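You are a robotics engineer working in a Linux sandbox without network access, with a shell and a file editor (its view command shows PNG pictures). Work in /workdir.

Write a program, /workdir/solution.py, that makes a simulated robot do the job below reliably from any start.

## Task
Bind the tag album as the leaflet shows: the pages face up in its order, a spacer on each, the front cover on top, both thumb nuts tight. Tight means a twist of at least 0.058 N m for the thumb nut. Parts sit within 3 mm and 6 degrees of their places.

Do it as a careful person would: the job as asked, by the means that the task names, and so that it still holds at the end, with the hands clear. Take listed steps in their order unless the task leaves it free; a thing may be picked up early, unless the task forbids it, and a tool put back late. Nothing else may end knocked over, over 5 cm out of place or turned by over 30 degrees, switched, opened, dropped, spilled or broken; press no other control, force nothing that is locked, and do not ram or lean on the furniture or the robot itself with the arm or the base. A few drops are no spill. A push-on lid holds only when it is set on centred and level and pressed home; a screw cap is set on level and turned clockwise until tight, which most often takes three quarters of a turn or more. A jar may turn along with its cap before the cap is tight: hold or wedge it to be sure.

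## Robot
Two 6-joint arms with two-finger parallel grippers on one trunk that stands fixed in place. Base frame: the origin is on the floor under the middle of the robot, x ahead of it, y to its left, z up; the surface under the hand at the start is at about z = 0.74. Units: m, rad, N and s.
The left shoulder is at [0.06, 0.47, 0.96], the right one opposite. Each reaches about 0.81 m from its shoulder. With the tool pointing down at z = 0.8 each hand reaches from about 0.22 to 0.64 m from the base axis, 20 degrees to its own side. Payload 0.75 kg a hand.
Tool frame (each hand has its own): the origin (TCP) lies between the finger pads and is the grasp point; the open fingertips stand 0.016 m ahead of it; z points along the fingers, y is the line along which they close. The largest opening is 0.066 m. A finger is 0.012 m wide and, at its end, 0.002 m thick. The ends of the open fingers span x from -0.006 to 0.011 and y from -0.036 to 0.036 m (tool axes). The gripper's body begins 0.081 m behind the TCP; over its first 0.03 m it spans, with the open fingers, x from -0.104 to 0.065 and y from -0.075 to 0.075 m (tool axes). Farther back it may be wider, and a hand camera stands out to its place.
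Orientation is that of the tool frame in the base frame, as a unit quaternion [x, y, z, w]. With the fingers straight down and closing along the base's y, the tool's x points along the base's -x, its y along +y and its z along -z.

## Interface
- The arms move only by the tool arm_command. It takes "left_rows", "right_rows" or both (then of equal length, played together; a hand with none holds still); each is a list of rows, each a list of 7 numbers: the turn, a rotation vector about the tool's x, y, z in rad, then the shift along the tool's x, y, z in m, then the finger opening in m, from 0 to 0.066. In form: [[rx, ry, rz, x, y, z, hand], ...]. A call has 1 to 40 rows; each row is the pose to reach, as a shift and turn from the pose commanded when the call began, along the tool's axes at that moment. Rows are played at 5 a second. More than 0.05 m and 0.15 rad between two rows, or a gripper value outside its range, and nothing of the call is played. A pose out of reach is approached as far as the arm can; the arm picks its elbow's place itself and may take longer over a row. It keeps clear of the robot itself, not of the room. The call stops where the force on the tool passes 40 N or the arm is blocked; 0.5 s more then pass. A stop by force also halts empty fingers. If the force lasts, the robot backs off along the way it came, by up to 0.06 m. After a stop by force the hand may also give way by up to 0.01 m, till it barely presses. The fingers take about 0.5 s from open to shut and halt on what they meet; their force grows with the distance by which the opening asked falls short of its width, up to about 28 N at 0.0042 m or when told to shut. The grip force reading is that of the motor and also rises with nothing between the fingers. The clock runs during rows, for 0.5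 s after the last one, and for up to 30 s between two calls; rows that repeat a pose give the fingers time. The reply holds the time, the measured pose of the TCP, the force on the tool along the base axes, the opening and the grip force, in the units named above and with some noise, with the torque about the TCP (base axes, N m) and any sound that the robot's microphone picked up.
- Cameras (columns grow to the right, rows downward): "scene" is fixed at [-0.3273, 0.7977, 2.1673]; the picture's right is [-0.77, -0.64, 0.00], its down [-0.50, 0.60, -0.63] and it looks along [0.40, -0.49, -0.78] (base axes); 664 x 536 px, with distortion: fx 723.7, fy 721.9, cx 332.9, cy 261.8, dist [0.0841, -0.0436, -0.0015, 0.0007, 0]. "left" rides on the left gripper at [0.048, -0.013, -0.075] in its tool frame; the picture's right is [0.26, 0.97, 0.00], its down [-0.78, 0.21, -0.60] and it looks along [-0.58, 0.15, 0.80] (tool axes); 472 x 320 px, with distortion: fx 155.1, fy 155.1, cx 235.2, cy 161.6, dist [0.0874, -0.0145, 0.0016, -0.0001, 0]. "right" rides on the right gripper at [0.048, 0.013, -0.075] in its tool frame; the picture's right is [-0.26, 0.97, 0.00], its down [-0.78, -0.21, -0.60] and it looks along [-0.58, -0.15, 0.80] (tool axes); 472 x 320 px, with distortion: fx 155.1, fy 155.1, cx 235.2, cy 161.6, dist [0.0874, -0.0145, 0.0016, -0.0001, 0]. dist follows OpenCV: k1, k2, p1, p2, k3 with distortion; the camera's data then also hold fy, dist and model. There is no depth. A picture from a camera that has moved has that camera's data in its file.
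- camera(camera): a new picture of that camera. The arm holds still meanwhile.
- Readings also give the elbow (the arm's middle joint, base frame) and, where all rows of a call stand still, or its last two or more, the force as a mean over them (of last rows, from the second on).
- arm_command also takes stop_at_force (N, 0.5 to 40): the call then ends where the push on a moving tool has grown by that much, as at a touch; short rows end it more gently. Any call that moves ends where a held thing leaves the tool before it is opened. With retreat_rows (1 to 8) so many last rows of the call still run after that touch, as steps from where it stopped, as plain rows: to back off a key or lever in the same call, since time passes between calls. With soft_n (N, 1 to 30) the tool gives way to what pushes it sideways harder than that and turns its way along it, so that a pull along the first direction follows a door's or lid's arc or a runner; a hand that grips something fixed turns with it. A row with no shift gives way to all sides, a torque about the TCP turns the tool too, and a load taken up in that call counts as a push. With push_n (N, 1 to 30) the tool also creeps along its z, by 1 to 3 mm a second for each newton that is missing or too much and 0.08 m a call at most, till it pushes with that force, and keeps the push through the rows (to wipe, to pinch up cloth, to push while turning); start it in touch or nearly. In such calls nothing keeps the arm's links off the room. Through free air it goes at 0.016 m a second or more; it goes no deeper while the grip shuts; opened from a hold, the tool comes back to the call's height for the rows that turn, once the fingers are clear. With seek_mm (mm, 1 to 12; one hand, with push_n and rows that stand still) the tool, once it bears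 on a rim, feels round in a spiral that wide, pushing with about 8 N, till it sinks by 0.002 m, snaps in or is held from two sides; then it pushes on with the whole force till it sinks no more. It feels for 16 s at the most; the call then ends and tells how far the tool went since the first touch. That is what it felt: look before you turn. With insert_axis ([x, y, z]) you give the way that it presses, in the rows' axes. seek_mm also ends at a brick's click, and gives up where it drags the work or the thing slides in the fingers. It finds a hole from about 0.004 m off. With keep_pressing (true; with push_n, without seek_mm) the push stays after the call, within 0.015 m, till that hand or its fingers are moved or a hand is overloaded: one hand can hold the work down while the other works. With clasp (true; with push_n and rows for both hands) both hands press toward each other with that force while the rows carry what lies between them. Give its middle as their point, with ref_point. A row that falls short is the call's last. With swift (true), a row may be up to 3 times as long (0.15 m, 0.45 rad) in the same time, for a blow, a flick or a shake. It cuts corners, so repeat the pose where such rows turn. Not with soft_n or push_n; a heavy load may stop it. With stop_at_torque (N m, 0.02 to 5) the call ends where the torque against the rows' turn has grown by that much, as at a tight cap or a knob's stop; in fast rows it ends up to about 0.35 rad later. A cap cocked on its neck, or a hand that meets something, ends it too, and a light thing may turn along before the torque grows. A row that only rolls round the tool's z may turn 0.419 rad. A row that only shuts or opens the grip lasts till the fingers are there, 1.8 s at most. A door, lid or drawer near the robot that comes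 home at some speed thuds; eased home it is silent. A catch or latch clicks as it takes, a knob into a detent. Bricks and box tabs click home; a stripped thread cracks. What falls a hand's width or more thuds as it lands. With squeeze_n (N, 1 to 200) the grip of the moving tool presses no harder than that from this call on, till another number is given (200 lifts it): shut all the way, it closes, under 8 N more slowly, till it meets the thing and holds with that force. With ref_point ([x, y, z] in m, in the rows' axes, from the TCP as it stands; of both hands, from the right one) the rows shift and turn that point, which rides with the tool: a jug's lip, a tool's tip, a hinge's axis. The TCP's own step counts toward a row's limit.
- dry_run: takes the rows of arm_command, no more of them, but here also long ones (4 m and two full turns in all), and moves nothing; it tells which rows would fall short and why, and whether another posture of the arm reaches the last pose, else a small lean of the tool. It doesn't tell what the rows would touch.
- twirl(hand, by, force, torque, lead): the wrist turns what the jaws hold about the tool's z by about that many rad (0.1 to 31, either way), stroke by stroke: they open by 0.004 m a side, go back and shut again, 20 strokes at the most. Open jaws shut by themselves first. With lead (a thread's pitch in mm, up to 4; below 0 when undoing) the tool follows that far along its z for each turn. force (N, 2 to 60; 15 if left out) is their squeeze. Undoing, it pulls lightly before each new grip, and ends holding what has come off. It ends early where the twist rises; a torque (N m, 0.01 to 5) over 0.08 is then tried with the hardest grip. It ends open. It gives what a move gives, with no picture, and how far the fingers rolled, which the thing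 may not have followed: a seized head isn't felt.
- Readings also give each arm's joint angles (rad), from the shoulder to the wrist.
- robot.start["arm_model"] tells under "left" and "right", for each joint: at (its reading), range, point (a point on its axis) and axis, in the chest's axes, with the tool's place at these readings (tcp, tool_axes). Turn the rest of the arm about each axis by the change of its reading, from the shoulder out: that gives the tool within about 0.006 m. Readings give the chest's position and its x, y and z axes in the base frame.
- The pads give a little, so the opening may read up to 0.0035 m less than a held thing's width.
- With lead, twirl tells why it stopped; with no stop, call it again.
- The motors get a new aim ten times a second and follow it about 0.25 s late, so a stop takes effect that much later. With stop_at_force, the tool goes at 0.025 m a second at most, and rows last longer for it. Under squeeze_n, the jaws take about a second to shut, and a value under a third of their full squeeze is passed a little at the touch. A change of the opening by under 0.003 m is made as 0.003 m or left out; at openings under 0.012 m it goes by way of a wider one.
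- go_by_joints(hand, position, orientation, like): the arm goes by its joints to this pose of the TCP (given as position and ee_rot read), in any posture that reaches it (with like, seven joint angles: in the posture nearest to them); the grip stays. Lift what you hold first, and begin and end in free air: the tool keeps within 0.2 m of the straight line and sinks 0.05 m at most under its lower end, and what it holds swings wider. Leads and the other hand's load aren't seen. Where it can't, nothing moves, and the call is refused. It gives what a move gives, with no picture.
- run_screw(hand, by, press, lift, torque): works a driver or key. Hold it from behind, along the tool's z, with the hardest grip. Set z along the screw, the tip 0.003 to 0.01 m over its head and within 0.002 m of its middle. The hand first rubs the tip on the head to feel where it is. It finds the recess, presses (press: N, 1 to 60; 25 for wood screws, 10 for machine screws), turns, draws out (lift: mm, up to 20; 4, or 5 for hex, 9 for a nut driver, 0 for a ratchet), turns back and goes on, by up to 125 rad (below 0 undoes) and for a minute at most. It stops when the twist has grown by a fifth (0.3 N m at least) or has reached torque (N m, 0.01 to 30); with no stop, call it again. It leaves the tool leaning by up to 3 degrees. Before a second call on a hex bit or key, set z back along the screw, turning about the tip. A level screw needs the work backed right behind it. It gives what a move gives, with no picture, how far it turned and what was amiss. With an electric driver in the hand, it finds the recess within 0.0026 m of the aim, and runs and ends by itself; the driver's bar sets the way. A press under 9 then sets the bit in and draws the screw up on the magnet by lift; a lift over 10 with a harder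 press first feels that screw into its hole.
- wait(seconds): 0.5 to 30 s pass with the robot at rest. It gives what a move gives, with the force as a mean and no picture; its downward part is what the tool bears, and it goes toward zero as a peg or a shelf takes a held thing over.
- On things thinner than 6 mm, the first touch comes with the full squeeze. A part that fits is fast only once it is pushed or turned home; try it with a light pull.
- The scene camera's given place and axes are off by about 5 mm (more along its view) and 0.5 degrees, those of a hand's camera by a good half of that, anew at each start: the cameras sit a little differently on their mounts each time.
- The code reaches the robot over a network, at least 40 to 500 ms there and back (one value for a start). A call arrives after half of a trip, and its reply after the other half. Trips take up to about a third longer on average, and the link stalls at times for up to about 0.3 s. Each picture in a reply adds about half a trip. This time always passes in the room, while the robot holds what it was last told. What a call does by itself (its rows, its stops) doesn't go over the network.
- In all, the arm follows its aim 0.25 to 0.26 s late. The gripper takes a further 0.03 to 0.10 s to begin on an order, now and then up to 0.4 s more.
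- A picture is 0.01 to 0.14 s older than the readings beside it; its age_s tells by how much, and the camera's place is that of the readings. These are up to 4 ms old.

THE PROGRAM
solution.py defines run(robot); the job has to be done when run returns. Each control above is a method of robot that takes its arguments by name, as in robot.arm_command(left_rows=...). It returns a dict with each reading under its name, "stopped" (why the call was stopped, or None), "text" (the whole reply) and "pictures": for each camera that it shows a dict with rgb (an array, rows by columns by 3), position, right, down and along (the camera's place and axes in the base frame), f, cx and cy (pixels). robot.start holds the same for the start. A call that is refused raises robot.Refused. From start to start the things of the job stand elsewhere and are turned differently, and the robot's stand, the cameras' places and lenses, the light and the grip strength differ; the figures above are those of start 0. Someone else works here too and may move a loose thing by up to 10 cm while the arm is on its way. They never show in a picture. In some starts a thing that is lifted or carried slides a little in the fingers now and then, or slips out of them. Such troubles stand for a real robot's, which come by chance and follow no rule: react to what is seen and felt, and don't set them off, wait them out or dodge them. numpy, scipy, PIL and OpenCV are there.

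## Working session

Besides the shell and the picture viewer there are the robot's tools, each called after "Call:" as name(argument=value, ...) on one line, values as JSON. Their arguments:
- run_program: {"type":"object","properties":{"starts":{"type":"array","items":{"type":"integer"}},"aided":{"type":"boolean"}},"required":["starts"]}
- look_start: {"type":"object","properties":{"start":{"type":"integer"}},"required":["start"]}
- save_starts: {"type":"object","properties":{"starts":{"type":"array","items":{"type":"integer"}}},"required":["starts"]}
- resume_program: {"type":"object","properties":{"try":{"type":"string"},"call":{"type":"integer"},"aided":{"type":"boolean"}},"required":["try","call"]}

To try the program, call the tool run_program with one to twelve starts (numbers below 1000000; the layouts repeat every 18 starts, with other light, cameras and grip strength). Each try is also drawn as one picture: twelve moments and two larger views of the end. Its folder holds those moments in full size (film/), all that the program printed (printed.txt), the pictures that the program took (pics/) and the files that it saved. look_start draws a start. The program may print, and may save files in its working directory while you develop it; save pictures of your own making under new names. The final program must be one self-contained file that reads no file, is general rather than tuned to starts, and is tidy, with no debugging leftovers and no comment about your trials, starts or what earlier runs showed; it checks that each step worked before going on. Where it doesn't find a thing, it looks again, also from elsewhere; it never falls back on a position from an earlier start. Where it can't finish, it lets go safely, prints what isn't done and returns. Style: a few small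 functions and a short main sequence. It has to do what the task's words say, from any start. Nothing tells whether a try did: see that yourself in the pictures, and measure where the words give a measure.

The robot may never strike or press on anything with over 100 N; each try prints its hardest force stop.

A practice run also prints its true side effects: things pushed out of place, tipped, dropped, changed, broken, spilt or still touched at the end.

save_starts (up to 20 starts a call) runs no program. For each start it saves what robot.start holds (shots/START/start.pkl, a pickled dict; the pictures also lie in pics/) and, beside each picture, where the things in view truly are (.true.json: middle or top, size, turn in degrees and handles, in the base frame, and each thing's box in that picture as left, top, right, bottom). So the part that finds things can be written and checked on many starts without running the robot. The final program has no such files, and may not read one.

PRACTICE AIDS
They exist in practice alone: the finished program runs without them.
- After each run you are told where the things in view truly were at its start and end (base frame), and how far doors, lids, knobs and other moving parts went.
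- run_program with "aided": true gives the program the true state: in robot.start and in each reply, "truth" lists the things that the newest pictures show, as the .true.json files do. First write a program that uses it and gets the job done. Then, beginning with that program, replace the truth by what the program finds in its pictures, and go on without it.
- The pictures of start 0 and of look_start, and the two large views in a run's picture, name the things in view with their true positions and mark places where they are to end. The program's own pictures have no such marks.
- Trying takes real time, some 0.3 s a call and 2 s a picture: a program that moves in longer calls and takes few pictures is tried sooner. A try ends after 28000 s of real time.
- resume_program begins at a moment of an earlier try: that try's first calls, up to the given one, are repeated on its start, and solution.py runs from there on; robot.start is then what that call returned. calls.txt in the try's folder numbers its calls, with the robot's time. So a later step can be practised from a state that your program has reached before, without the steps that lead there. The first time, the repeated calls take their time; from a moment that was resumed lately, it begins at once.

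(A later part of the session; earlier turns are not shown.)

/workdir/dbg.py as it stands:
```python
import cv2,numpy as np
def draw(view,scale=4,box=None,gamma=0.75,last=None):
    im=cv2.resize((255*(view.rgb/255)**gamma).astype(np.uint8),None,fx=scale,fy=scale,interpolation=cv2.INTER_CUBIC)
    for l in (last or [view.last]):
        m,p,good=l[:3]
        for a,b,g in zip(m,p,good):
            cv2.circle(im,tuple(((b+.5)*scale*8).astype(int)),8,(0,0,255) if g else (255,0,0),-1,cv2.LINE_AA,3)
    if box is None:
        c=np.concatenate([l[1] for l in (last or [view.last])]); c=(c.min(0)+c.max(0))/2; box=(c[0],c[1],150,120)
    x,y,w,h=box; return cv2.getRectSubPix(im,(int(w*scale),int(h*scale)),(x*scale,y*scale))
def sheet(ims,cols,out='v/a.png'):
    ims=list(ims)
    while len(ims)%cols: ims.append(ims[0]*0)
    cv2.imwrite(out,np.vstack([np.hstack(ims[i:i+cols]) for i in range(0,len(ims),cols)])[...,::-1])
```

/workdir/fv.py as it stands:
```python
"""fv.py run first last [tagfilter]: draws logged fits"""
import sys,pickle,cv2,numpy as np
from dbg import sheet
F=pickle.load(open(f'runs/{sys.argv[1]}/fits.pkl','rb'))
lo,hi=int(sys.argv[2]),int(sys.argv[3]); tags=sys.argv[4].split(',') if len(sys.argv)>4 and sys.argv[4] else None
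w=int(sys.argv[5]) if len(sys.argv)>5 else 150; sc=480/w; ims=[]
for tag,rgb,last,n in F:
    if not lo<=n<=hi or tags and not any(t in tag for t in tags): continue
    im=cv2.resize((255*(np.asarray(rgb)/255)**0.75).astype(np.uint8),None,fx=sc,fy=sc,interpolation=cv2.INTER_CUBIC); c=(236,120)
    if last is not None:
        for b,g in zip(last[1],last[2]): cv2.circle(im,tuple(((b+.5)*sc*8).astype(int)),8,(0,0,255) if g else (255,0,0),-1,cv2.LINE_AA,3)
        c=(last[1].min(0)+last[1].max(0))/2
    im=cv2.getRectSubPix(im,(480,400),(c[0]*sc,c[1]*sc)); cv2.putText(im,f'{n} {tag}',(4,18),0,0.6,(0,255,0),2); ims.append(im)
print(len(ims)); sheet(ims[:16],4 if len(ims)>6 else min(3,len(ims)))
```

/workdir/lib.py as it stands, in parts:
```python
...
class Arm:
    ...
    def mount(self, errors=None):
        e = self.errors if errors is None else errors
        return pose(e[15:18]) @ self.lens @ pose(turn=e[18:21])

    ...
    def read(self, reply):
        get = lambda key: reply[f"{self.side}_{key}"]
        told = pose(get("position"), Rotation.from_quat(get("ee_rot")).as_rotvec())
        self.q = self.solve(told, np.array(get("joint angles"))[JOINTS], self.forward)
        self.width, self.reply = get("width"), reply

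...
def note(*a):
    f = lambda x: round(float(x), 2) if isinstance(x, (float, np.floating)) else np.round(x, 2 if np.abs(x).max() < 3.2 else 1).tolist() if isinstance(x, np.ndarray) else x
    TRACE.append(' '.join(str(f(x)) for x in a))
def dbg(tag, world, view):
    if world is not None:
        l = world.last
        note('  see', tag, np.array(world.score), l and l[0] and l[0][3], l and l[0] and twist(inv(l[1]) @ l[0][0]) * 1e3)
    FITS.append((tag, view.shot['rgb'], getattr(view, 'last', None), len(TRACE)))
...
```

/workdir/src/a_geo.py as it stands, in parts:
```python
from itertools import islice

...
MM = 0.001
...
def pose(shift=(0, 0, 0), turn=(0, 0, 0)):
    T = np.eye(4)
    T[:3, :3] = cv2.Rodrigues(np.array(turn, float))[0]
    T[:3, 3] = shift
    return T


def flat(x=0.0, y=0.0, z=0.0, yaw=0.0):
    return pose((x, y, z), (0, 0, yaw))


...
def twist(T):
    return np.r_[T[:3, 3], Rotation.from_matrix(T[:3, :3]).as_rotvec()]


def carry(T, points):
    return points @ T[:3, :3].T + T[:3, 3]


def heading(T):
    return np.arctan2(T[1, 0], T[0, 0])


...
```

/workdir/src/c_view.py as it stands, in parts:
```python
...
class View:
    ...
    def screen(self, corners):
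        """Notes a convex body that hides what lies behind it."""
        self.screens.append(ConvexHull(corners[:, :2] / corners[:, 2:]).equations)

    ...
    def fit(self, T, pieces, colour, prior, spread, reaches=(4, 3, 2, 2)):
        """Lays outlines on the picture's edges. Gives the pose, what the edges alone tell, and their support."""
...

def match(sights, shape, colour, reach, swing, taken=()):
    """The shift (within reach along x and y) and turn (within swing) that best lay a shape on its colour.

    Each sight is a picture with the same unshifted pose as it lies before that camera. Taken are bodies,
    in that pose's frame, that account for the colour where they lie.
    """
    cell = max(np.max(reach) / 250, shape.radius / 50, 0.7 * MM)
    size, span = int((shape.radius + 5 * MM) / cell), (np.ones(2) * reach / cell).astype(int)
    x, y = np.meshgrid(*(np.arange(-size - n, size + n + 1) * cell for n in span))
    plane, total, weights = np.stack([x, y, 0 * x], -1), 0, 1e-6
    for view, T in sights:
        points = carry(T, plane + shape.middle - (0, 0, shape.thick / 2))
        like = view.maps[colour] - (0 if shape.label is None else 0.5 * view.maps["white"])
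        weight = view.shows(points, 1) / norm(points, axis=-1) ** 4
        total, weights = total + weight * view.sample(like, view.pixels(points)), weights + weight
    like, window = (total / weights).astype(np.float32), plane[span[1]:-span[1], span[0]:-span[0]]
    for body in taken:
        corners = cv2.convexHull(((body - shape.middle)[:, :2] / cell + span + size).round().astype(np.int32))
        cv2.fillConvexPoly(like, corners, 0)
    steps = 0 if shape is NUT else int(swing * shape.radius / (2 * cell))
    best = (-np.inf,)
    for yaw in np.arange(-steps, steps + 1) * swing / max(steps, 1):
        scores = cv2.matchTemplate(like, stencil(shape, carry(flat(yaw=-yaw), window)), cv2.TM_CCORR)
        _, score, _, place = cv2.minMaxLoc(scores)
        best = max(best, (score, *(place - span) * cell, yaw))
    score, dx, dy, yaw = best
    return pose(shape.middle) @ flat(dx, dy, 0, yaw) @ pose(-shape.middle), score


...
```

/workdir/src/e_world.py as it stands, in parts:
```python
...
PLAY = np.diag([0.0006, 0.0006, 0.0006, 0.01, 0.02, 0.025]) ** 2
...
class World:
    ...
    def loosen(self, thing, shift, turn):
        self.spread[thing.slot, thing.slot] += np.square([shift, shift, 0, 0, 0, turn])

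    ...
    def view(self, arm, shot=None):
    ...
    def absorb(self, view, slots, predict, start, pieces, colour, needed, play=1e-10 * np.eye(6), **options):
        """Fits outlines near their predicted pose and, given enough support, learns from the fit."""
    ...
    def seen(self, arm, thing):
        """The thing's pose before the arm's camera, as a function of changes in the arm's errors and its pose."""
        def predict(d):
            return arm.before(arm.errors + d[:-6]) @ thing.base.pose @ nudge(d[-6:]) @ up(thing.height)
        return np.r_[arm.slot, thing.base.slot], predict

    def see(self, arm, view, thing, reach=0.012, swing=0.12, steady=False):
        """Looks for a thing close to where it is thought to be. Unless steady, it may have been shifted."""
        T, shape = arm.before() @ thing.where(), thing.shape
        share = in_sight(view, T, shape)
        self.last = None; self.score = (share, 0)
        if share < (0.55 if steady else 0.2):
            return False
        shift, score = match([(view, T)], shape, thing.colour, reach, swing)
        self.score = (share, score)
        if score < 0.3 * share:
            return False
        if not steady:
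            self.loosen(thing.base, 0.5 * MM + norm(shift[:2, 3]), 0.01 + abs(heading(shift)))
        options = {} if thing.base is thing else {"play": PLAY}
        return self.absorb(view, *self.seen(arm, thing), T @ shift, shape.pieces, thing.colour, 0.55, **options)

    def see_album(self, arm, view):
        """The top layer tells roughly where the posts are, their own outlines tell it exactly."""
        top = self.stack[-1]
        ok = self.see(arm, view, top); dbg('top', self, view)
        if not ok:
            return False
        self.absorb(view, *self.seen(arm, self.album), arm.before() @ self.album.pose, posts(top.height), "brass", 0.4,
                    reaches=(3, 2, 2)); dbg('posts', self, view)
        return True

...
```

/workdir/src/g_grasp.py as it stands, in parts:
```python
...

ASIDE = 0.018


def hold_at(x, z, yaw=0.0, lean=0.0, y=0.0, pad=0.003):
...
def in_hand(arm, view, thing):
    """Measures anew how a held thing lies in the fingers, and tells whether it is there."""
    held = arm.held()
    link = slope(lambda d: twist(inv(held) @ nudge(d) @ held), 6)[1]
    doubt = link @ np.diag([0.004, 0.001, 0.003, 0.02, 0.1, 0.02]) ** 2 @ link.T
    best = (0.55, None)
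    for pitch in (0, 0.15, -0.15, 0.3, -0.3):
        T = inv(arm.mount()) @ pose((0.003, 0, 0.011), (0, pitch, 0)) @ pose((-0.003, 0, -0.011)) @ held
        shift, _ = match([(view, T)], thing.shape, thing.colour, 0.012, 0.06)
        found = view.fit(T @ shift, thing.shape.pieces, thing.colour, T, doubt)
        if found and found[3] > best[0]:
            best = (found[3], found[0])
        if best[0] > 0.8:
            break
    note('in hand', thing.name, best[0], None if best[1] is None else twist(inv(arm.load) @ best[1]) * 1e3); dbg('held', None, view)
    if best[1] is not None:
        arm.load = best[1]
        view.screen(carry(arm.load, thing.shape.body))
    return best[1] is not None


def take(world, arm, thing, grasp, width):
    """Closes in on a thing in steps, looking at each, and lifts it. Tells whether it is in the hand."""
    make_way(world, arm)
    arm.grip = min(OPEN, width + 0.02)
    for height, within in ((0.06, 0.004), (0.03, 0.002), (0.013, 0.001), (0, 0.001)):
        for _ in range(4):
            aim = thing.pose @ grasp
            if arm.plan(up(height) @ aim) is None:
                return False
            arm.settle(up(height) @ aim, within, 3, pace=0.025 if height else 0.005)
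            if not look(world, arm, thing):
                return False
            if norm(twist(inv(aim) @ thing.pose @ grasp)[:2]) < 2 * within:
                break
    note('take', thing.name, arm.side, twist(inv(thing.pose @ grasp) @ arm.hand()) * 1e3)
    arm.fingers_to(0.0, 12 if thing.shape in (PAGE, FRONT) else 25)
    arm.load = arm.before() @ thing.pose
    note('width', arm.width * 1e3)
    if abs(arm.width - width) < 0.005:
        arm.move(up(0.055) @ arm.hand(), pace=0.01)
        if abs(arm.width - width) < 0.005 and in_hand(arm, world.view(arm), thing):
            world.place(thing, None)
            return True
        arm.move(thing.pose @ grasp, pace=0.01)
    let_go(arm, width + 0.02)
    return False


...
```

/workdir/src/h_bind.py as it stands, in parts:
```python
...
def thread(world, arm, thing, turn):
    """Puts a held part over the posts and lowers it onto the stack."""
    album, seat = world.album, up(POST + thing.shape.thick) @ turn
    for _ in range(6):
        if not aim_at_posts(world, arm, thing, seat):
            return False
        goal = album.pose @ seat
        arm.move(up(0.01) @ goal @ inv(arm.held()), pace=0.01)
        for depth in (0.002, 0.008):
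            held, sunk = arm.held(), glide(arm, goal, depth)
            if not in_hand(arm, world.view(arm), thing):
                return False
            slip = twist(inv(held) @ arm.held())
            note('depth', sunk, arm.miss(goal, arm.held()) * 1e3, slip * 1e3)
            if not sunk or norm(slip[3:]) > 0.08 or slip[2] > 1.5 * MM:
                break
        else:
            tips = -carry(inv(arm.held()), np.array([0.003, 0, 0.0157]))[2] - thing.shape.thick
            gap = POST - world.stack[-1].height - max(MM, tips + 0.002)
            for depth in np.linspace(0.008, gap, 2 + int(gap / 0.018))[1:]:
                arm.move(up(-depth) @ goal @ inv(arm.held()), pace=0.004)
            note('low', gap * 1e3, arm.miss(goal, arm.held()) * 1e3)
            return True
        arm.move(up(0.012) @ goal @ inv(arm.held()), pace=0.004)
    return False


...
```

```bash
cd /workdir && tail -12 runs/019_start3/trace.txt | cut -c1-200; echo; grep -v "  see " runs/019_start6/trace.txt | cut -c1-170 | awk '/glide/{printf "%s", substr($0,9); next}{print}' | sed 's/, /,/g' | head -120
```

```text
SNAP laid log 48 clock None
   TRUTH [(' cover', [0.302, 0.039, 0.767], 86.0, 0)]
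plan pink page left 0.06 [0.0, 0.0, 0.0] False
  see pink page [1.0, 0.81] 0.98 [-1.2, -1.7, 0.9, -0.6, -3.7, -2.5]
  see pink page [1.0, 0.78] 0.97 [-0.11, 0.2, 0.09, 1.43, -0.51, -0.02]
  see pink page [1.0, 0.78] 0.99 [0.17, -0.44, -0.11, 0.38, 1.1, 0.05]
  see pink page [1.0, 0.75] 0.99 [-0.19, 0.11, 0.2, 0.38, 0.58, 0.78]
take pink page left [0.3, -0.6, 0.3, 5.3, -3.1, 2.8]
width 57.3
in hand pink page 0.94 [0.3, 1.6, 1.0, 27.3, 0.7, -7.3]
in hand pink page 0.92 [-0.3, 0.1, 0.3, -13.3, -2.2, -1.4]
  see top [0.2, 0.37] 0.33 [-4.0, -0.2, -0.1, -0.0, 0.3, -1.5]

SNAP survey log 28 clock 65.3
site [0.37,0.02,0.74,0.0,0.0,-1.5]
plan back cover left 0.04 [-0.47,0.0,3.11] False
take back cover left [-0.2,-0.2,-0.8,-2.1,-1.9,5.5]
width 38.0
in hand back cover 0.99 [0.7,0.7,-0.5,7.9,-19.4,0.5]
in hand back cover 0.98 [-0.0,-0.0,0.0,-0.2,4.8,-0.2]
SNAP laid log 49 clock None
   TRUTH [(' cover',[0.368,-0.045,0.767],-87.0,0),('spacer',[0.409,0.116,0.758],-86.0,0),('spacer',[0.509,0.123,0.758],-86.0,0),('spacer',[0.608,0.129
plan pink page left 0.06 [0.0,-0.15,0.0] False
take pink page left [-0.1,-1.4,0.4,6.3,-1.2,-5.0]
width 57.4
in hand pink page 0.91 [0.6,-0.7,0.3,5.6,0.9,19.7]
in hand pink page 0.92 [0.1,0.1,-0.2,6.9,-0.5,-2.1]
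album moved [0.03,0.0,0.05,0.33,0.31,1.49]
 [1.0,-2.2,10.8,3.0] [-0.8,0.7,8.5,0.8] [-0.9,0.6,4.8,0.8] [0.3,0.78,2.96,-1.81] [0.71,-0.34,1.48,-0.12] [-0.21,-0.43,-1.93,-0.35] [-0.1,-0.4,-3.5,-0.2]in hand pink page 0.97 [-0.12,0.0,0.07,-1.1,-0.24,-0.34]
depth True [-0.1,-0.3,-3.3,-0.5] [-0.12,0.0,0.07,-1.1,-0.24,-0.34]
 [-0.1,-0.3,-3.3,-0.5] [0.1,0.1,-5.8,-0.5] [0.5,0.1,-7.9,-0.5] [-0.9,1.6,-12.4,-1.1]in hand pink page 0.95 [-0.0,0.0,0.3,0.8,7.2,-0.6]
depth True [-0.9,1.7,-12.1,-1.6] [-0.0,0.0,0.3,0.8,7.2,-0.6]
low 45.36 [1.1,-1.0,-43.7,-2.1]
SNAP 0 log 86 clock None
   TRUTH [(' cover',[0.369,-0.045,0.767],-87.0,0),('m page',[0.369,-0.045,0.747],-87.0,0),('spacer',[0.409,0.116,0.758],-86.0,0),('spacer',[0.509,0.12
plan spacer left 0.06 [0.0,0.0,0.0] False
take spacer left [-0.4,1.4,1.4,-7.5,-4.3,-1.1]
width 57.4
in hand spacer 0.96 [0.1,0.2,0.1,16.1,27.4,-7.5]
in hand spacer 0.93 [0.0,-0.0,-0.1,2.4,6.0,0.3]
album moved [0.49,-0.16,-0.0,0.14,-0.24,2.1]
 [-1.8,-0.7,9.7,-1.3] [-0.7,1.7,5.8,-4.1] [0.07,0.53,3.2,-1.17] [-0.15,0.43,0.81,-1.24] [-0.14,0.04,-1.79,-1.23] [-0.3,-0.5,-3.6,-1.2]in hand spacer 0.95 [-0.7,-0.1,1.4,-0.1,48.8,-0.1]
depth True [-0.44,0.22,-2.22,-1.1] [-0.7,-0.1,1.4,-0.1,48.8,-0.1]
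 [-0.44,0.22,-2.22,-1.1] [0.5,-0.6,-4.3,1.8] [0.1,-0.7,-5.7,1.9] [-0.1,-0.3,-7.4,3.3] [-0.9,0.7,-12.2,3.2]in hand spacer 0.86 [-0.7,0.0,1.3,0.8,39.3,1.2]
depth True [-0.9,1.4,-10.9,4.6] [-0.7,0.0,1.3,0.8,39.3,1.2]
low 40.42 [1.8,-1.4,-38.0,6.2]
SNAP 1 log 121 clock None
   TRUTH [(' cover',[0.37,-0.047,0.767],-87.0,0),('m page',[0.37,-0.047,0.747],-87.0,0),('spacer',[0.367,0.01,0.748],94.0,0),('spacer',[0.509,0.123,0
plan yellow page right 0.06 [0.0,0.0,0.0] False
take yellow page right [-0.3,-0.3,0.1,-1.2,0.8,-3.4]
width 57.4
in hand yellow page 0.95 [0.1,-0.5,0.1,-9.6,2.0,5.8]
in hand yellow page 0.96 [0.0,-0.0,0.0,5.0,1.0,0.5]
album moved [1.61,-0.57,0.03,0.15,-0.04,-2.55]
 [0.8,1.9,11.0,-3.4] [1.6,1.3,10.9,-3.4] [1.3,1.3,9.7,-0.6] [-0.5,0.4,6.5,3.7] [-1.06,-0.47,1.79,0.77] [-0.8,-0.28,1.74,2.15] [-0.93,-0.91,-1.08,-0.77] [1.27,0.81,-2.74,-0.78]in hand yellow page 0.96 [-0.06,-0.03,0.03,2.05,-0.31,0.67]
depth True [1.22,0.83,-2.61,-0.16] [-0.06,-0.03,0.03,2.05,-0.31,0.67]
 [1.22,0.83,-2.61,-0.16] [0.7,-0.2,-5.4,-0.2] [0.7,0.9,-8.9,-0.2]in hand yellow page 0.94 [-0.0,-0.04,0.02,0.15,0.43,0.8]
depth True [0.7,0.9,-8.8,0.6] [-0.0,-0.04,0.02,0.15,0.43,0.8]
low 36.88 [-0.8,-0.7,-37.0,-0.1]
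SNAP 2 log 155 clock None
   TRUTH [(' cover',[0.371,-0.047,0.767],-87.0,0),('m page',[0.372,-0.048,0.747],-87.0,0),('spacer',[0.369,0.009,0.748],94.0,0),('m page',[0.37,-0.047
plan spacer right 0.06 [0.0,0.0,0.0] False
take spacer right [-0.05,0.83,-0.99,1.86,1.71,-0.24]
width 57.4
in hand spacer 0.93 [1.7,0.2,-0.7,7.5,39.9,-1.0]
in hand spacer 0.95 [0.1,-0.5,-0.1,-7.8,-2.4,-7.5]
album moved [1.1,0.0,0.0,0.1,0.2,-9.1]
 [0.8,0.3,11.8,2.9] [2.4,4.1,11.5,2.8] [-1.1,-1.0,6.8,-5.8] [0.3,0.9,5.7,4.2] [-0.0,0.8,3.5,2.7] [0.62,0.07,0.91,-0.24] [-0.4,-1.3,-3.5,-0.3]in hand spacer 0.94 [-0.0,0.2,-0.0,-4.8,-12.2,-3.6]
depth True [-0.3,-1.3,-3.5,-4.3] [-0.0,0.2,-0.0,-4.8,-12.2,-3.6]
 [-0.3,-1.3,-3.5,-4.3] [0.0,-0.7,-5.8,-4.4] [0.5,0.8,-7.8,-2.8] [0.6,1.4,-8.8,0.0]in hand spacer 0.86 [0.3,0.2,-0.7,-2.4,-24.2,1.1]
depth True [0.8,1.1,-9.5,1.0] [0.3,0.2,-0.7,-2.4,-24.2,1.1]
low 40.0 [-0.4,-1.1,-41.4,1.0]
SNAP 3 log 193 clock None
   TRUTH [(' cover',[0.371,-0.046,0.767],-86.0,0),('m page',[0.372,-0.046,0.747],-86.0,0),('spacer',[0.368,0.011,0.748],94.0,0),('m page',[0.371,-0.04
plan green page left 0.06 [0.0,-0.15,0.0] False
take green page left [0.2,-0.9,0.5,2.7,0.9,-5.0]
width 57.4
in hand green page 0.91 [-0.5,-1.3,0.0,-12.9,-0.3,13.2]
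in hand green page 0.88 [-0.3,0.1,0.2,-8.0,1.8,-0.8]
album moved [-1.5,1.8,0.0,0.0,-0.1,14.8]
 [-0.7,0.5,11.1,-5.5] [-0.8,2.6,5.1,4.1] [0.1,0.5,4.9,0.2] [-0.49,0.31,1.93,1.52] [-0.39,0.22,-0.46,1.53] [-0.38,-0.28,-2.46,1.53]in hand green page 0.96 [0.0,-0.0,-0.0,6.9,-0.3,-0.3]
depth True [-0.39,-0.24,-2.45,1.49] [0.0,-0.0,-0.0,6.9,-0.3,-0.3]
 [-0.39,-0.24,-2.45,1.49] [0.0,-0.6,-4.5,-5.3] [1.3,-1.1,-4.8,-2.5] [1.1,-1.1,-7.4,-2.5] [-0.9,1.3,-11.4,-1.6]in hand green page 0.96 [0.03,0.03,-0.01,-0.56,1.31,-0.92]
depth True [-0.9,1.3,-11.4,-2.5] [0.03,0.03,-0.01,-0.56,1.31,-0.92]
low 30.26 [0.3,1.3,-32.4,2.3]
SNAP 4 log 228 clock None
   TRUTH [(' cover',[0.372,-0.045,0.767],-85.0,0),('m page',[0.373,-0.046,0.747],-85.0,0),('spacer',[0.368,0.011,0.748],95.0,0),('m page',[0.371,-0.04
plan spacer left 0.02 [-0.35,0.35,1.54] [0.47,0.05,0.74,0.0,0.0,0.0]
take spacer left [0.5,0.3,-1.1,-3.0,-0.7,-7.6]
width 17.1
in hand spacer 0.86 [-0.7,-0.6,0.5,14.5,4.6,-3.9]
in hand spacer 0.91 [0.1,0.1,1.5,35.3,-2.1,-5.3]
plan spacer left 0.06 [0.0,-0.15,0.0] False
find spacer True 0.54
plan spacer left 0.06 [0.24,-0.0,3.13] False
find spacer True 0.62
plan spacer right 0.06 [0.0,0.0,0.0] False
find spacer True 0.59
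plan spacer right 0.06 [0.0,0.0,0.0] False
find spacer True 0.58
plan spacer right 0.06 [0.0,0.0,0.0] False
find spacer True 0.58
plan spacer right 0.06 [0.0,0.0,0.0] False
find spacer True 0.59
plan spacer right 0.06 [0.0,0.0,0.0] False
find spacer True 0.58
```

View /workdir/runs/019_start6/film.png

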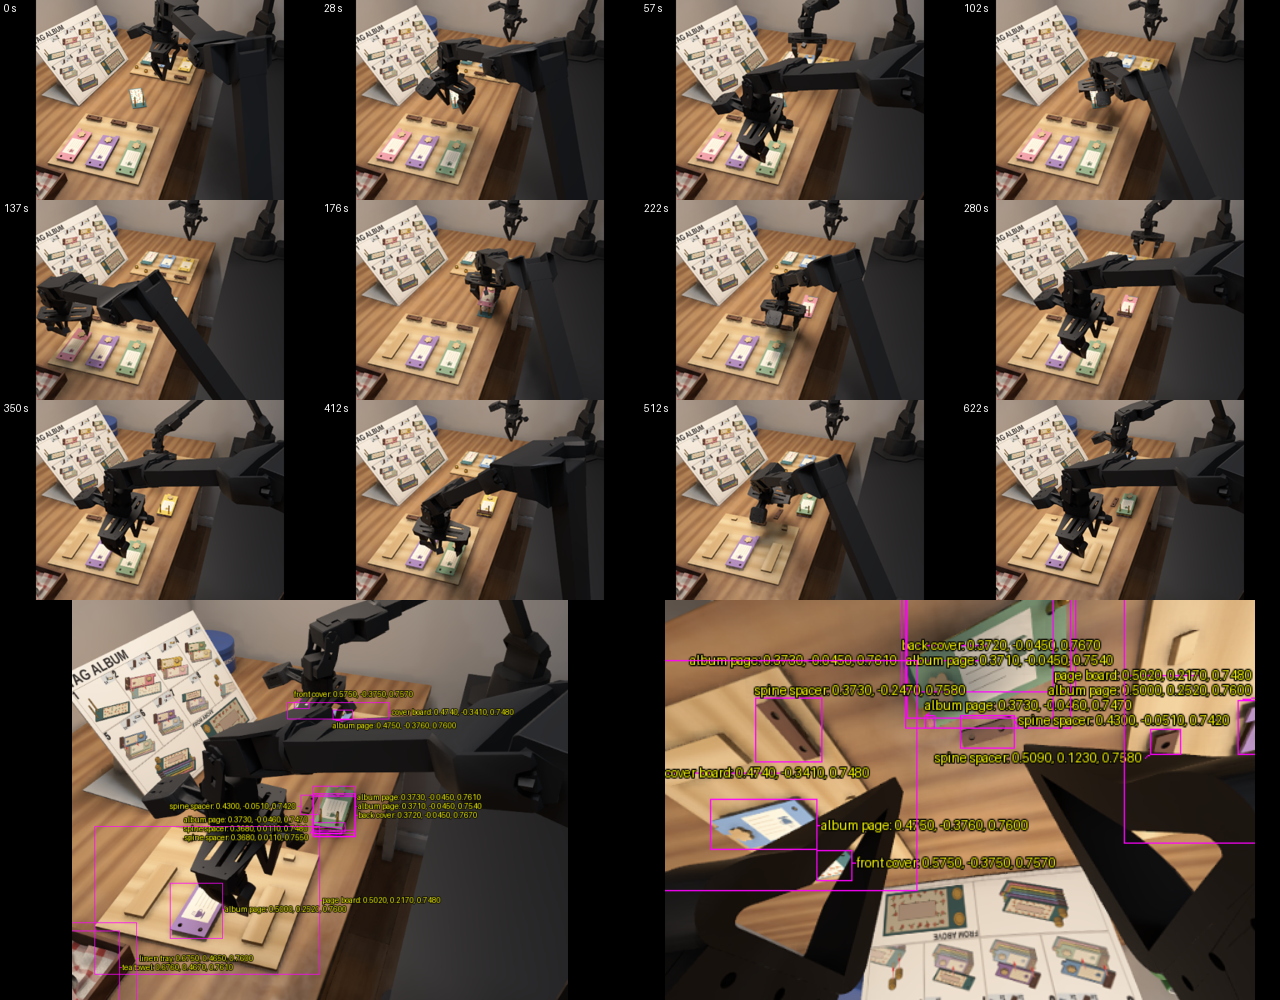

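```bash
cd /workdir && grep -n "" runs/019_start6/trace.txt | tail -32 | cut -c1-150; python3 fv.py 019_start3 0 100 top,held 260; cp v/a.png v/b.png; python3 fv.py 019_start6 178 260 spacer 260
```

```text
185:take spacer left [0.5, 0.3, -1.1, -3.0, -0.7, -7.6]
186:width 17.1
187:in hand spacer 0.86 [-0.7, -0.6, 0.5, 14.5, 4.6, -3.9]
188:in hand spacer 0.91 [0.1, 0.1, 1.5, 35.3, -2.1, -5.3]
189:plan spacer left 0.06 [0.0, -0.15, 0.0] False
190:  see spacer [1.0, 0.44] 0.75 [1.5, -3.3, -0.4, 0.1, 0.4, -9.9]
191:  see spacer [1.0, 0.57] 0.41 [1.6, 0.2, -0.3, 1.2, 1.1, -14.4]
192:find spacer True 0.54
193:plan spacer left 0.06 [0.24, -0.0, 3.13] False
194:  see spacer [1.0, 0.39] 0.68 [-2.4, 0.4, -5.5, 12.4, -15.6, -22.2]
195:  see spacer [1.0, 0.13] None None
196:find spacer True 0.62
197:plan spacer right 0.06 [0.0, 0.0, 0.0] False
198:  see spacer [1.0, 0.45] 0.82 [0.6, -4.7, -6.2, -33.0, 27.9, -19.9]
199:  see spacer [1.0, 0.34] 0.28 [8.8, 8.4, 0.1, 1.0, -9.5, 15.9]
200:find spacer True 0.59
201:plan spacer right 0.06 [0.0, 0.0, 0.0] False
202:  see spacer [1.0, 0.45] 0.74 [1.8, -0.3, -5.2, 16.2, 30.2, 10.5]
203:  see spacer [1.0, 0.35] 0.31 [10.7, 5.3, -0.5, 15.0, 7.6, 69.9]
204:find spacer True 0.58
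205:plan spacer right 0.06 [0.0, 0.0, 0.0] False
206:  see spacer [1.0, 0.45] 0.74 [1.2, -0.2, -4.3, 9.5, 37.9, -1.5]
207:  see spacer [1.0, 0.35] 0.38 [10.5, 6.9, -0.6, 3.7, 19.5, 163.3]
208:find spacer True 0.58
209:plan spacer right 0.06 [0.0, 0.0, 0.0] False
210:  see spacer [1.0, 0.42] 0.86 [1.8, -0.2, -4.6, 44.2, 38.4, 13.5]
211:  see spacer [1.0, 0.34] 0.31 [11.3, 10.9, -0.7, -4.5, 12.5, 63.6]
212:find spacer True 0.59
213:plan spacer right 0.06 [0.0, 0.0, 0.0] False
214:  see spacer [1.0, 0.45] 0.84 [1.6, -0.5, -4.2, 25.7, 31.4, 8.1]
215:  see spacer [1.0, 0.35] 0.31 [8.9, 8.5, 0.3, 9.2, -7.3, 93.5]
216:find spacer True 0.58
10
18
```

View /workdir/v/b.png

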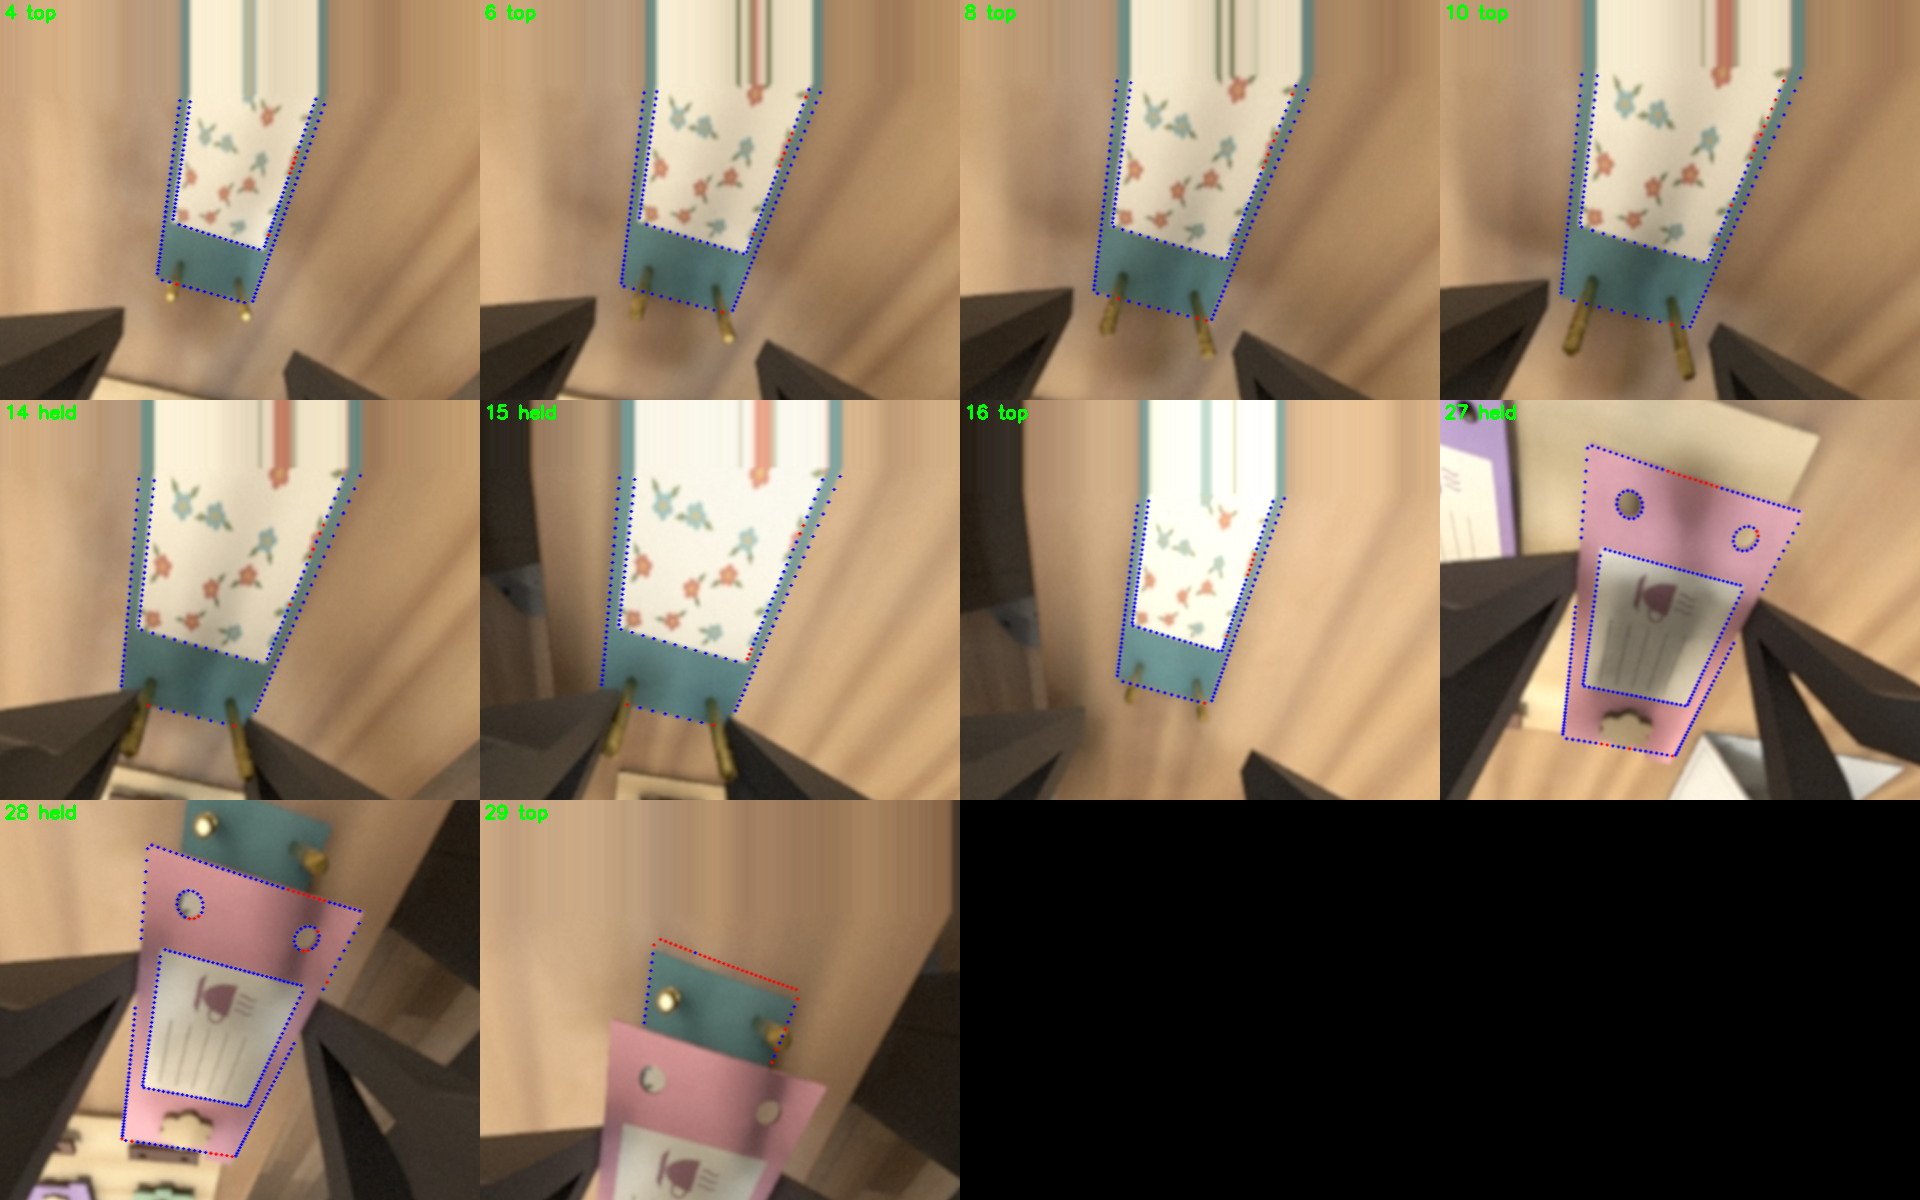

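View /workdir/v/a.png

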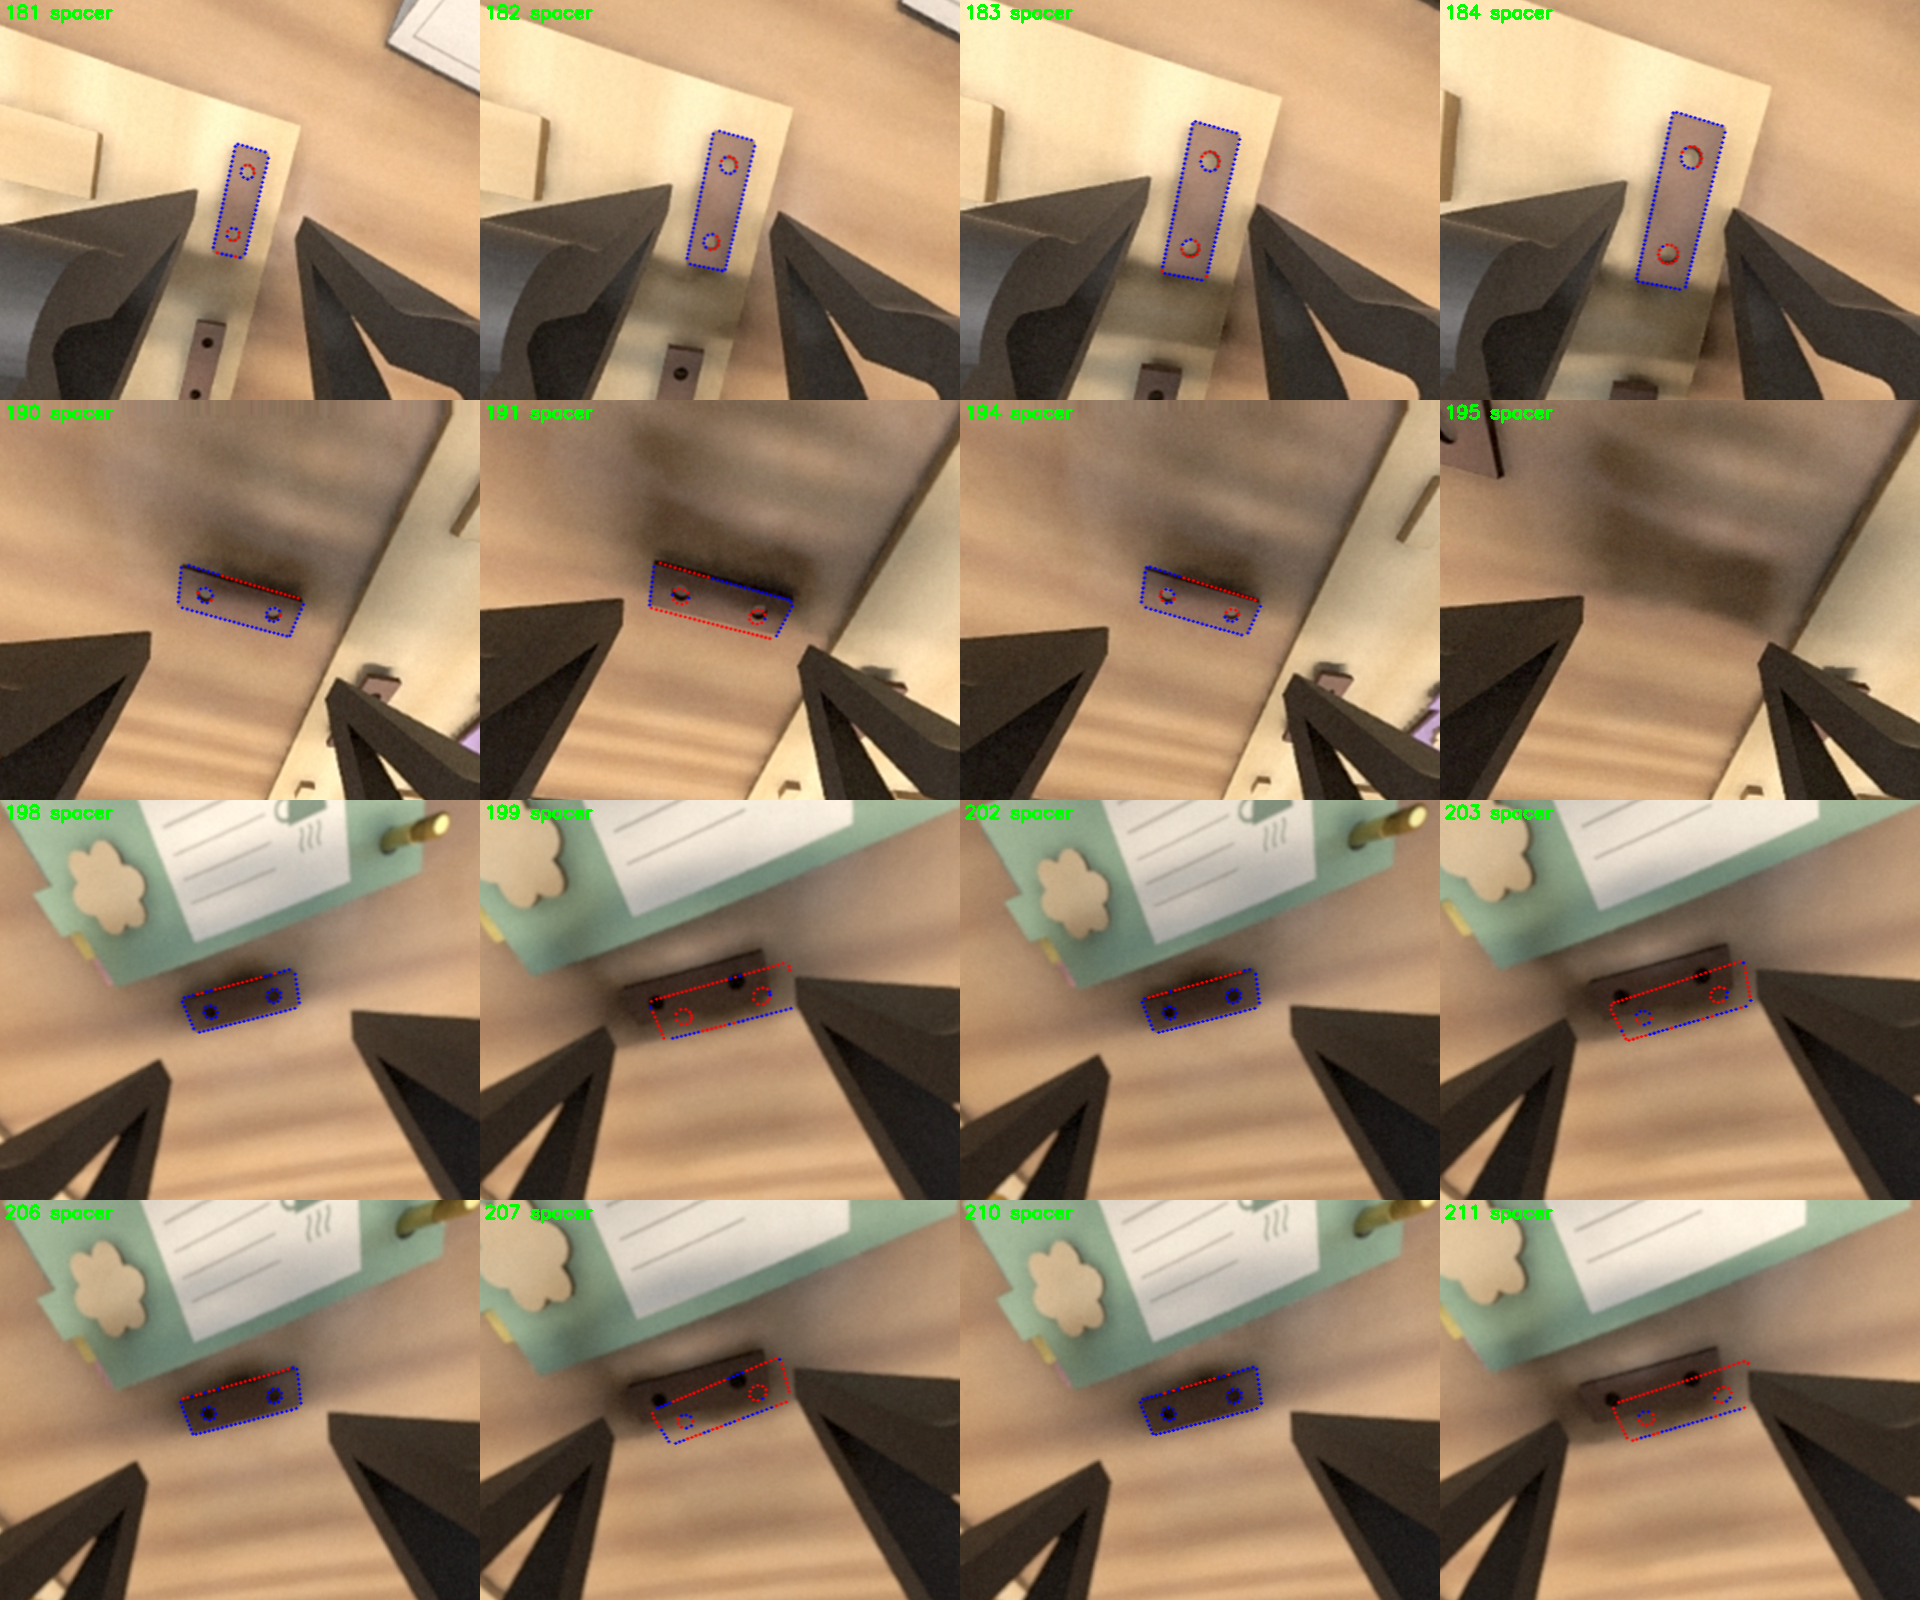

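```bash
cd /workdir && python3 - <<'E'
p='src/c_view.py'; s=open(p).read()
s=s.replace('''

def match(sights''','''
    def best_fit(self, starts, shape, colour, spread):
        """The best supported fit from several starting poses, and its support."""
        best = (None, 0.0)
        for T in starts:
            found = self.fit(T, shape.pieces, colour, T, spread)
            if found and found[3] > best[1]:
                best = (found[0], found[3])
            if best[1] > 0.85:
                break
        return best


def match(sights''',1)
open(p,'w').write(s)
p='src/e_world.py'; s=open(p).read()
old=s[s.index("        if score < 0.3 * share:"):s.index("    def see_album")]
new='''        if score < 0.25 * share:
            return False
        shifts = [shift, flat()] + [flat(x, y) for x, y in product((-0.005, 0, 0.005), repeat=2) if (x or y) and not steady]
        found, support = view.best_fit([T @ shift for shift in shifts], shape, thing.colour, ROUGH)
        if support < 0.55:
            return False
        if not steady:
            self.loosen(thing.base, 0.5 * MM + norm((inv(T) @ found)[:2, 3]), 0.01 + abs(heading(inv(T) @ found)))
        options = {} if thing.base is thing else {"play": PLAY}
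        return self.absorb(view, *self.seen(arm, thing), found, shape.pieces, thing.colour, 0.55, **options)

'''
s=s.replace(old,new)
s=s.replace("PLAY =","ROUGH = np.diag([0.005, 0.005, 0.003, 0.02, 0.02, 0.06]) ** 2\nPLAY =")
open(p,'w').write(s)
p='src/a_geo.py'; s=open(p).read()
s=s.replace("import islice","import islice, product")
open(p,'w').write(s)
p='src/g_grasp.py'; s=open(p).read()
old=s[s.index("    best = (0.55, None)"):s.index("def take(")]
new='''    pitched = (inv(arm.mount()) @ pose(TIPS, (0, pitch, 0)) @ pose(-TIPS) @ held for pitch in (0, 0.15, -0.15, 0.3, -0.3))
    starts = (T @ shift for T in pitched for shift in (flat(), match([(view, T)], thing.shape, thing.colour, 0.012, 0.06)[0]))
    found, support = view.best_fit(starts, thing.shape, thing.colour, doubt)
    note('in hand', thing.name, support, None if found is None else twist(inv(arm.load) @ found) * 1e3); dbg('held', None, view)
    if support > 0.55:
        arm.load = found
        view.screen(carry(found, thing.shape.body))
    return support > 0.55


'''
s=s.replace(old,new)
s=s.replace("ASIDE = 0.018\n","ASIDE = 0.018\nTIPS = np.array([0.003, 0, 0.0157])\n")
open(p,'w').write(s)
p='src/h_bind.py'; s=open(p).read()
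s=s.replace("np.array([0.003, 0, 0.0157])","TIPS")
open(p,'w').write(s)
E
sh mk.sh; python3 t17.py 006_start0 006_start12 006_start16 007_start9 2>&1 | cut -c1-330 | grep -v "^left\|^right" | head -20
```

```text
Traceback (most recent call last):
  File "/workdir/t17.py", line 25, in <module>
    L,D=load(run)
        ~~~~^^^^^
  File "/workdir/ds.py", line 3, in load
    L=pickle.load(open(run+'/log.pkl','rb')); out=[]; last=L[0][2]; truth=last.get('truth')
                  ~~~~^^^^^^^^^^^^^^^^^^^^^
FileNotFoundError: [Errno 2] No such file or directory: '006_start0/log.pkl'
```

Call:
run_program(starts=[3,6], aided=true)

```text
start 3: the program ran to its end; ended at 764 s after 426 calls; force stops 0; side effects: album spacer1 is still touched; picture: runs/020_start3/film.png
truly, at the start (base frame, m): back cover middle [0.43, 0.043, 0.767], turned -86.0 degrees; album page middle [0.511, 0.348, 0.76], turned -87.0 degrees; spine spacer middle [0.319, 0.207, 0.758], turned -87.0 degrees; album page middle [0.325, -0.28, 0.76], turned -90.0 degrees; spine spacer middle [0.419, 0.212, 0.758], turned -87.0 degrees; album page middle [0.312, 0.337, 0.76], turned -87.0 degrees; spine spacer middle [0.519, 0.218, 0.758], turned -87.0 degrees; album page middle [0.425, -0.28, 0.76], turned -90.0 degrees; spine spacer middle [0.325, -0.15, 0.758], turned -90.0 degrees; album page middle [0.412, 0.342, 0.76], turned -87.0 degrees; spine spacer middle [0.425, -0.15, 0.758], turned -90.0 degrees; front cover middle [0.525, -0.28, 0.757], turned -90.0 degrees; thumb nut middle [0.5, -0.155, 0.755], turned 90.0 degrees; thumb nut middle [0.551, -0.17, 0.755], turned -83.0 degrees; page board middle [0.414, 0.307, 0.748], turned -87.0 degrees; cover board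 middle [0.425, -0.245, 0.748], turned -90.0 degrees
truly, at the end (base frame, m): back cover middle [0.302, 0.04, 0.767], turned 84.0 degrees; album page middle [0.302, 0.04, 0.747], turned 84.0 degrees; spine spacer middle [0.296, -0.017, 0.748], turned -96.0 degrees; album page middle [0.3, 0.04, 0.754], turned 85.0 degrees; spine spacer middle [0.296, -0.018, 0.805], turned -96.0 degrees; album page middle [0.302, 0.04, 0.761], turned 83.0 degrees; spine spacer middle [0.295, -0.017, 0.755], turned -97.0 degrees; album page middle [0.425, -0.28, 0.76], turned -90.0 degrees; spine spacer middle [0.325, -0.15, 0.758], turned -90.0 degrees; album page middle [0.412, 0.342, 0.76], turned -87.0 degrees; spine spacer middle [0.425, -0.15, 0.758], turned -90.0 degrees; front cover middle [0.525, -0.28, 0.757], turned -90.0 degrees; thumb nut middle [0.5, -0.155, 0.755], turned 90.0 degrees; thumb nut middle [0.551, -0.17, 0.755], turned -83.0 degrees; cover board middle [0.425, -0.245, 0.748], turned -90.0 degrees; page board middle [0.414, 0.307, 0.748], turned -87.0 degrees
Traceback (most recent call last):
  File "solution.py", line 12, in run
    add_layer(W,t); snap(W,i); tr(robot)
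    ~~~~~~~~~^^^^^
  File "/workdir/lib.py", line 961, in add_layer
    raise Trouble("not threaded")
lib.Trouble: not threaded

start 6: the program ran to its end; ended at 114 s after 41 calls; force stops 0; side effects: album back is still touched; picture: runs/020_start6/film.png
truly, at the start (base frame, m): back cover middle [0.512, -0.055, 0.767], turned -58.0 degrees; album page middle [0.6, 0.259, 0.76], turned -86.0 degrees; spine spacer middle [0.409, 0.116, 0.758], turned -86.0 degrees; album page middle [0.375, -0.377, 0.76], turned -89.0 degrees; spine spacer middle [0.509, 0.123, 0.758], turned -86.0 degrees; album page middle [0.4, 0.245, 0.76], turned -86.0 degrees; spine spacer middle [0.608, 0.129, 0.758], turned -86.0 degrees; album page middle [0.475, -0.376, 0.76], turned -89.0 degrees; spine spacer middle [0.373, -0.247, 0.758], turned -89.0 degrees; album page middle [0.5, 0.252, 0.76], turned -86.0 degrees; spine spacer middle [0.473, -0.246, 0.758], turned -89.0 degrees; front cover middle [0.575, -0.375, 0.757], turned -89.0 degrees; thumb nut middle [0.548, -0.251, 0.755], turned 91.0 degrees; thumb nut middle [0.607, -0.27, 0.755], turned -147.0 degrees; cover board middle [0.474, -0.341, 0.748], turned -89.0 degrees; page board middle [0.502, 0.217, 0.748], turned -86.0 degrees
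truly, at the end (base frame, m): back cover middle [0.512, -0.055, 0.767], turned -58.0 degrees; album page middle [0.6, 0.259, 0.76], turned -86.0 degrees; spine spacer middle [0.409, 0.116, 0.758], turned -86.0 degrees; album page middle [0.375, -0.377, 0.76], turned -89.0 degrees; spine spacer middle [0.509, 0.123, 0.758], turned -86.0 degrees; album page middle [0.4, 0.245, 0.76], turned -86.0 degrees; spine spacer middle [0.608, 0.129, 0.758], turned -86.0 degrees; album page middle [0.475, -0.376, 0.76], turned -89.0 degrees; spine spacer middle [0.373, -0.247, 0.758], turned -89.0 degrees; album page middle [0.5, 0.252, 0.76], turned -86.0 degrees; front cover middle [0.575, -0.375, 0.757], turned -89.0 degrees; thumb nut middle [0.548, -0.251, 0.755], turned 91.0 degrees; thumb nut middle [0.607, -0.27, 0.755], turned -147.0 degrees; cover board middle [0.474, -0.341, 0.748], turned -89.0 degrees; page board middle [0.502, 0.217, 0.748], turned -86.0 degrees; leaflet middle [0.795, -0.139, 0.873], turned -94.0 degrees
 "/workdir/lib.py", line 884, in lay_out
    arm, _ = fetch(world, album, site, False)
             ~~~~~^^^^^^^^^^^^^^^^^^^^^^^^^^^
  File "/workdir/lib.py", line 833, in fetch
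    if not take(world, arm, thing, grasp, width):
           ~~~~^^^^^^^^^^^^^^^^^^^^^^^^^^^^^^^^^
  File "/workdir/lib.py", line 785, in take
    arm.move(up(0.055) @ arm.hand(), pace=0.01)
    ~~~~~~~~^^^^^^^^^^^^^^^^^^^^^^^^^^^^^^^^^^^
  File "/workdir/lib.py", line 377, in move
    raise Trouble(f"the {self.side} hand cannot reach {goal[:3, 3].round(3)}")
lib.Trouble: the left hand cannot reach [0.482 0.011 0.831]
```

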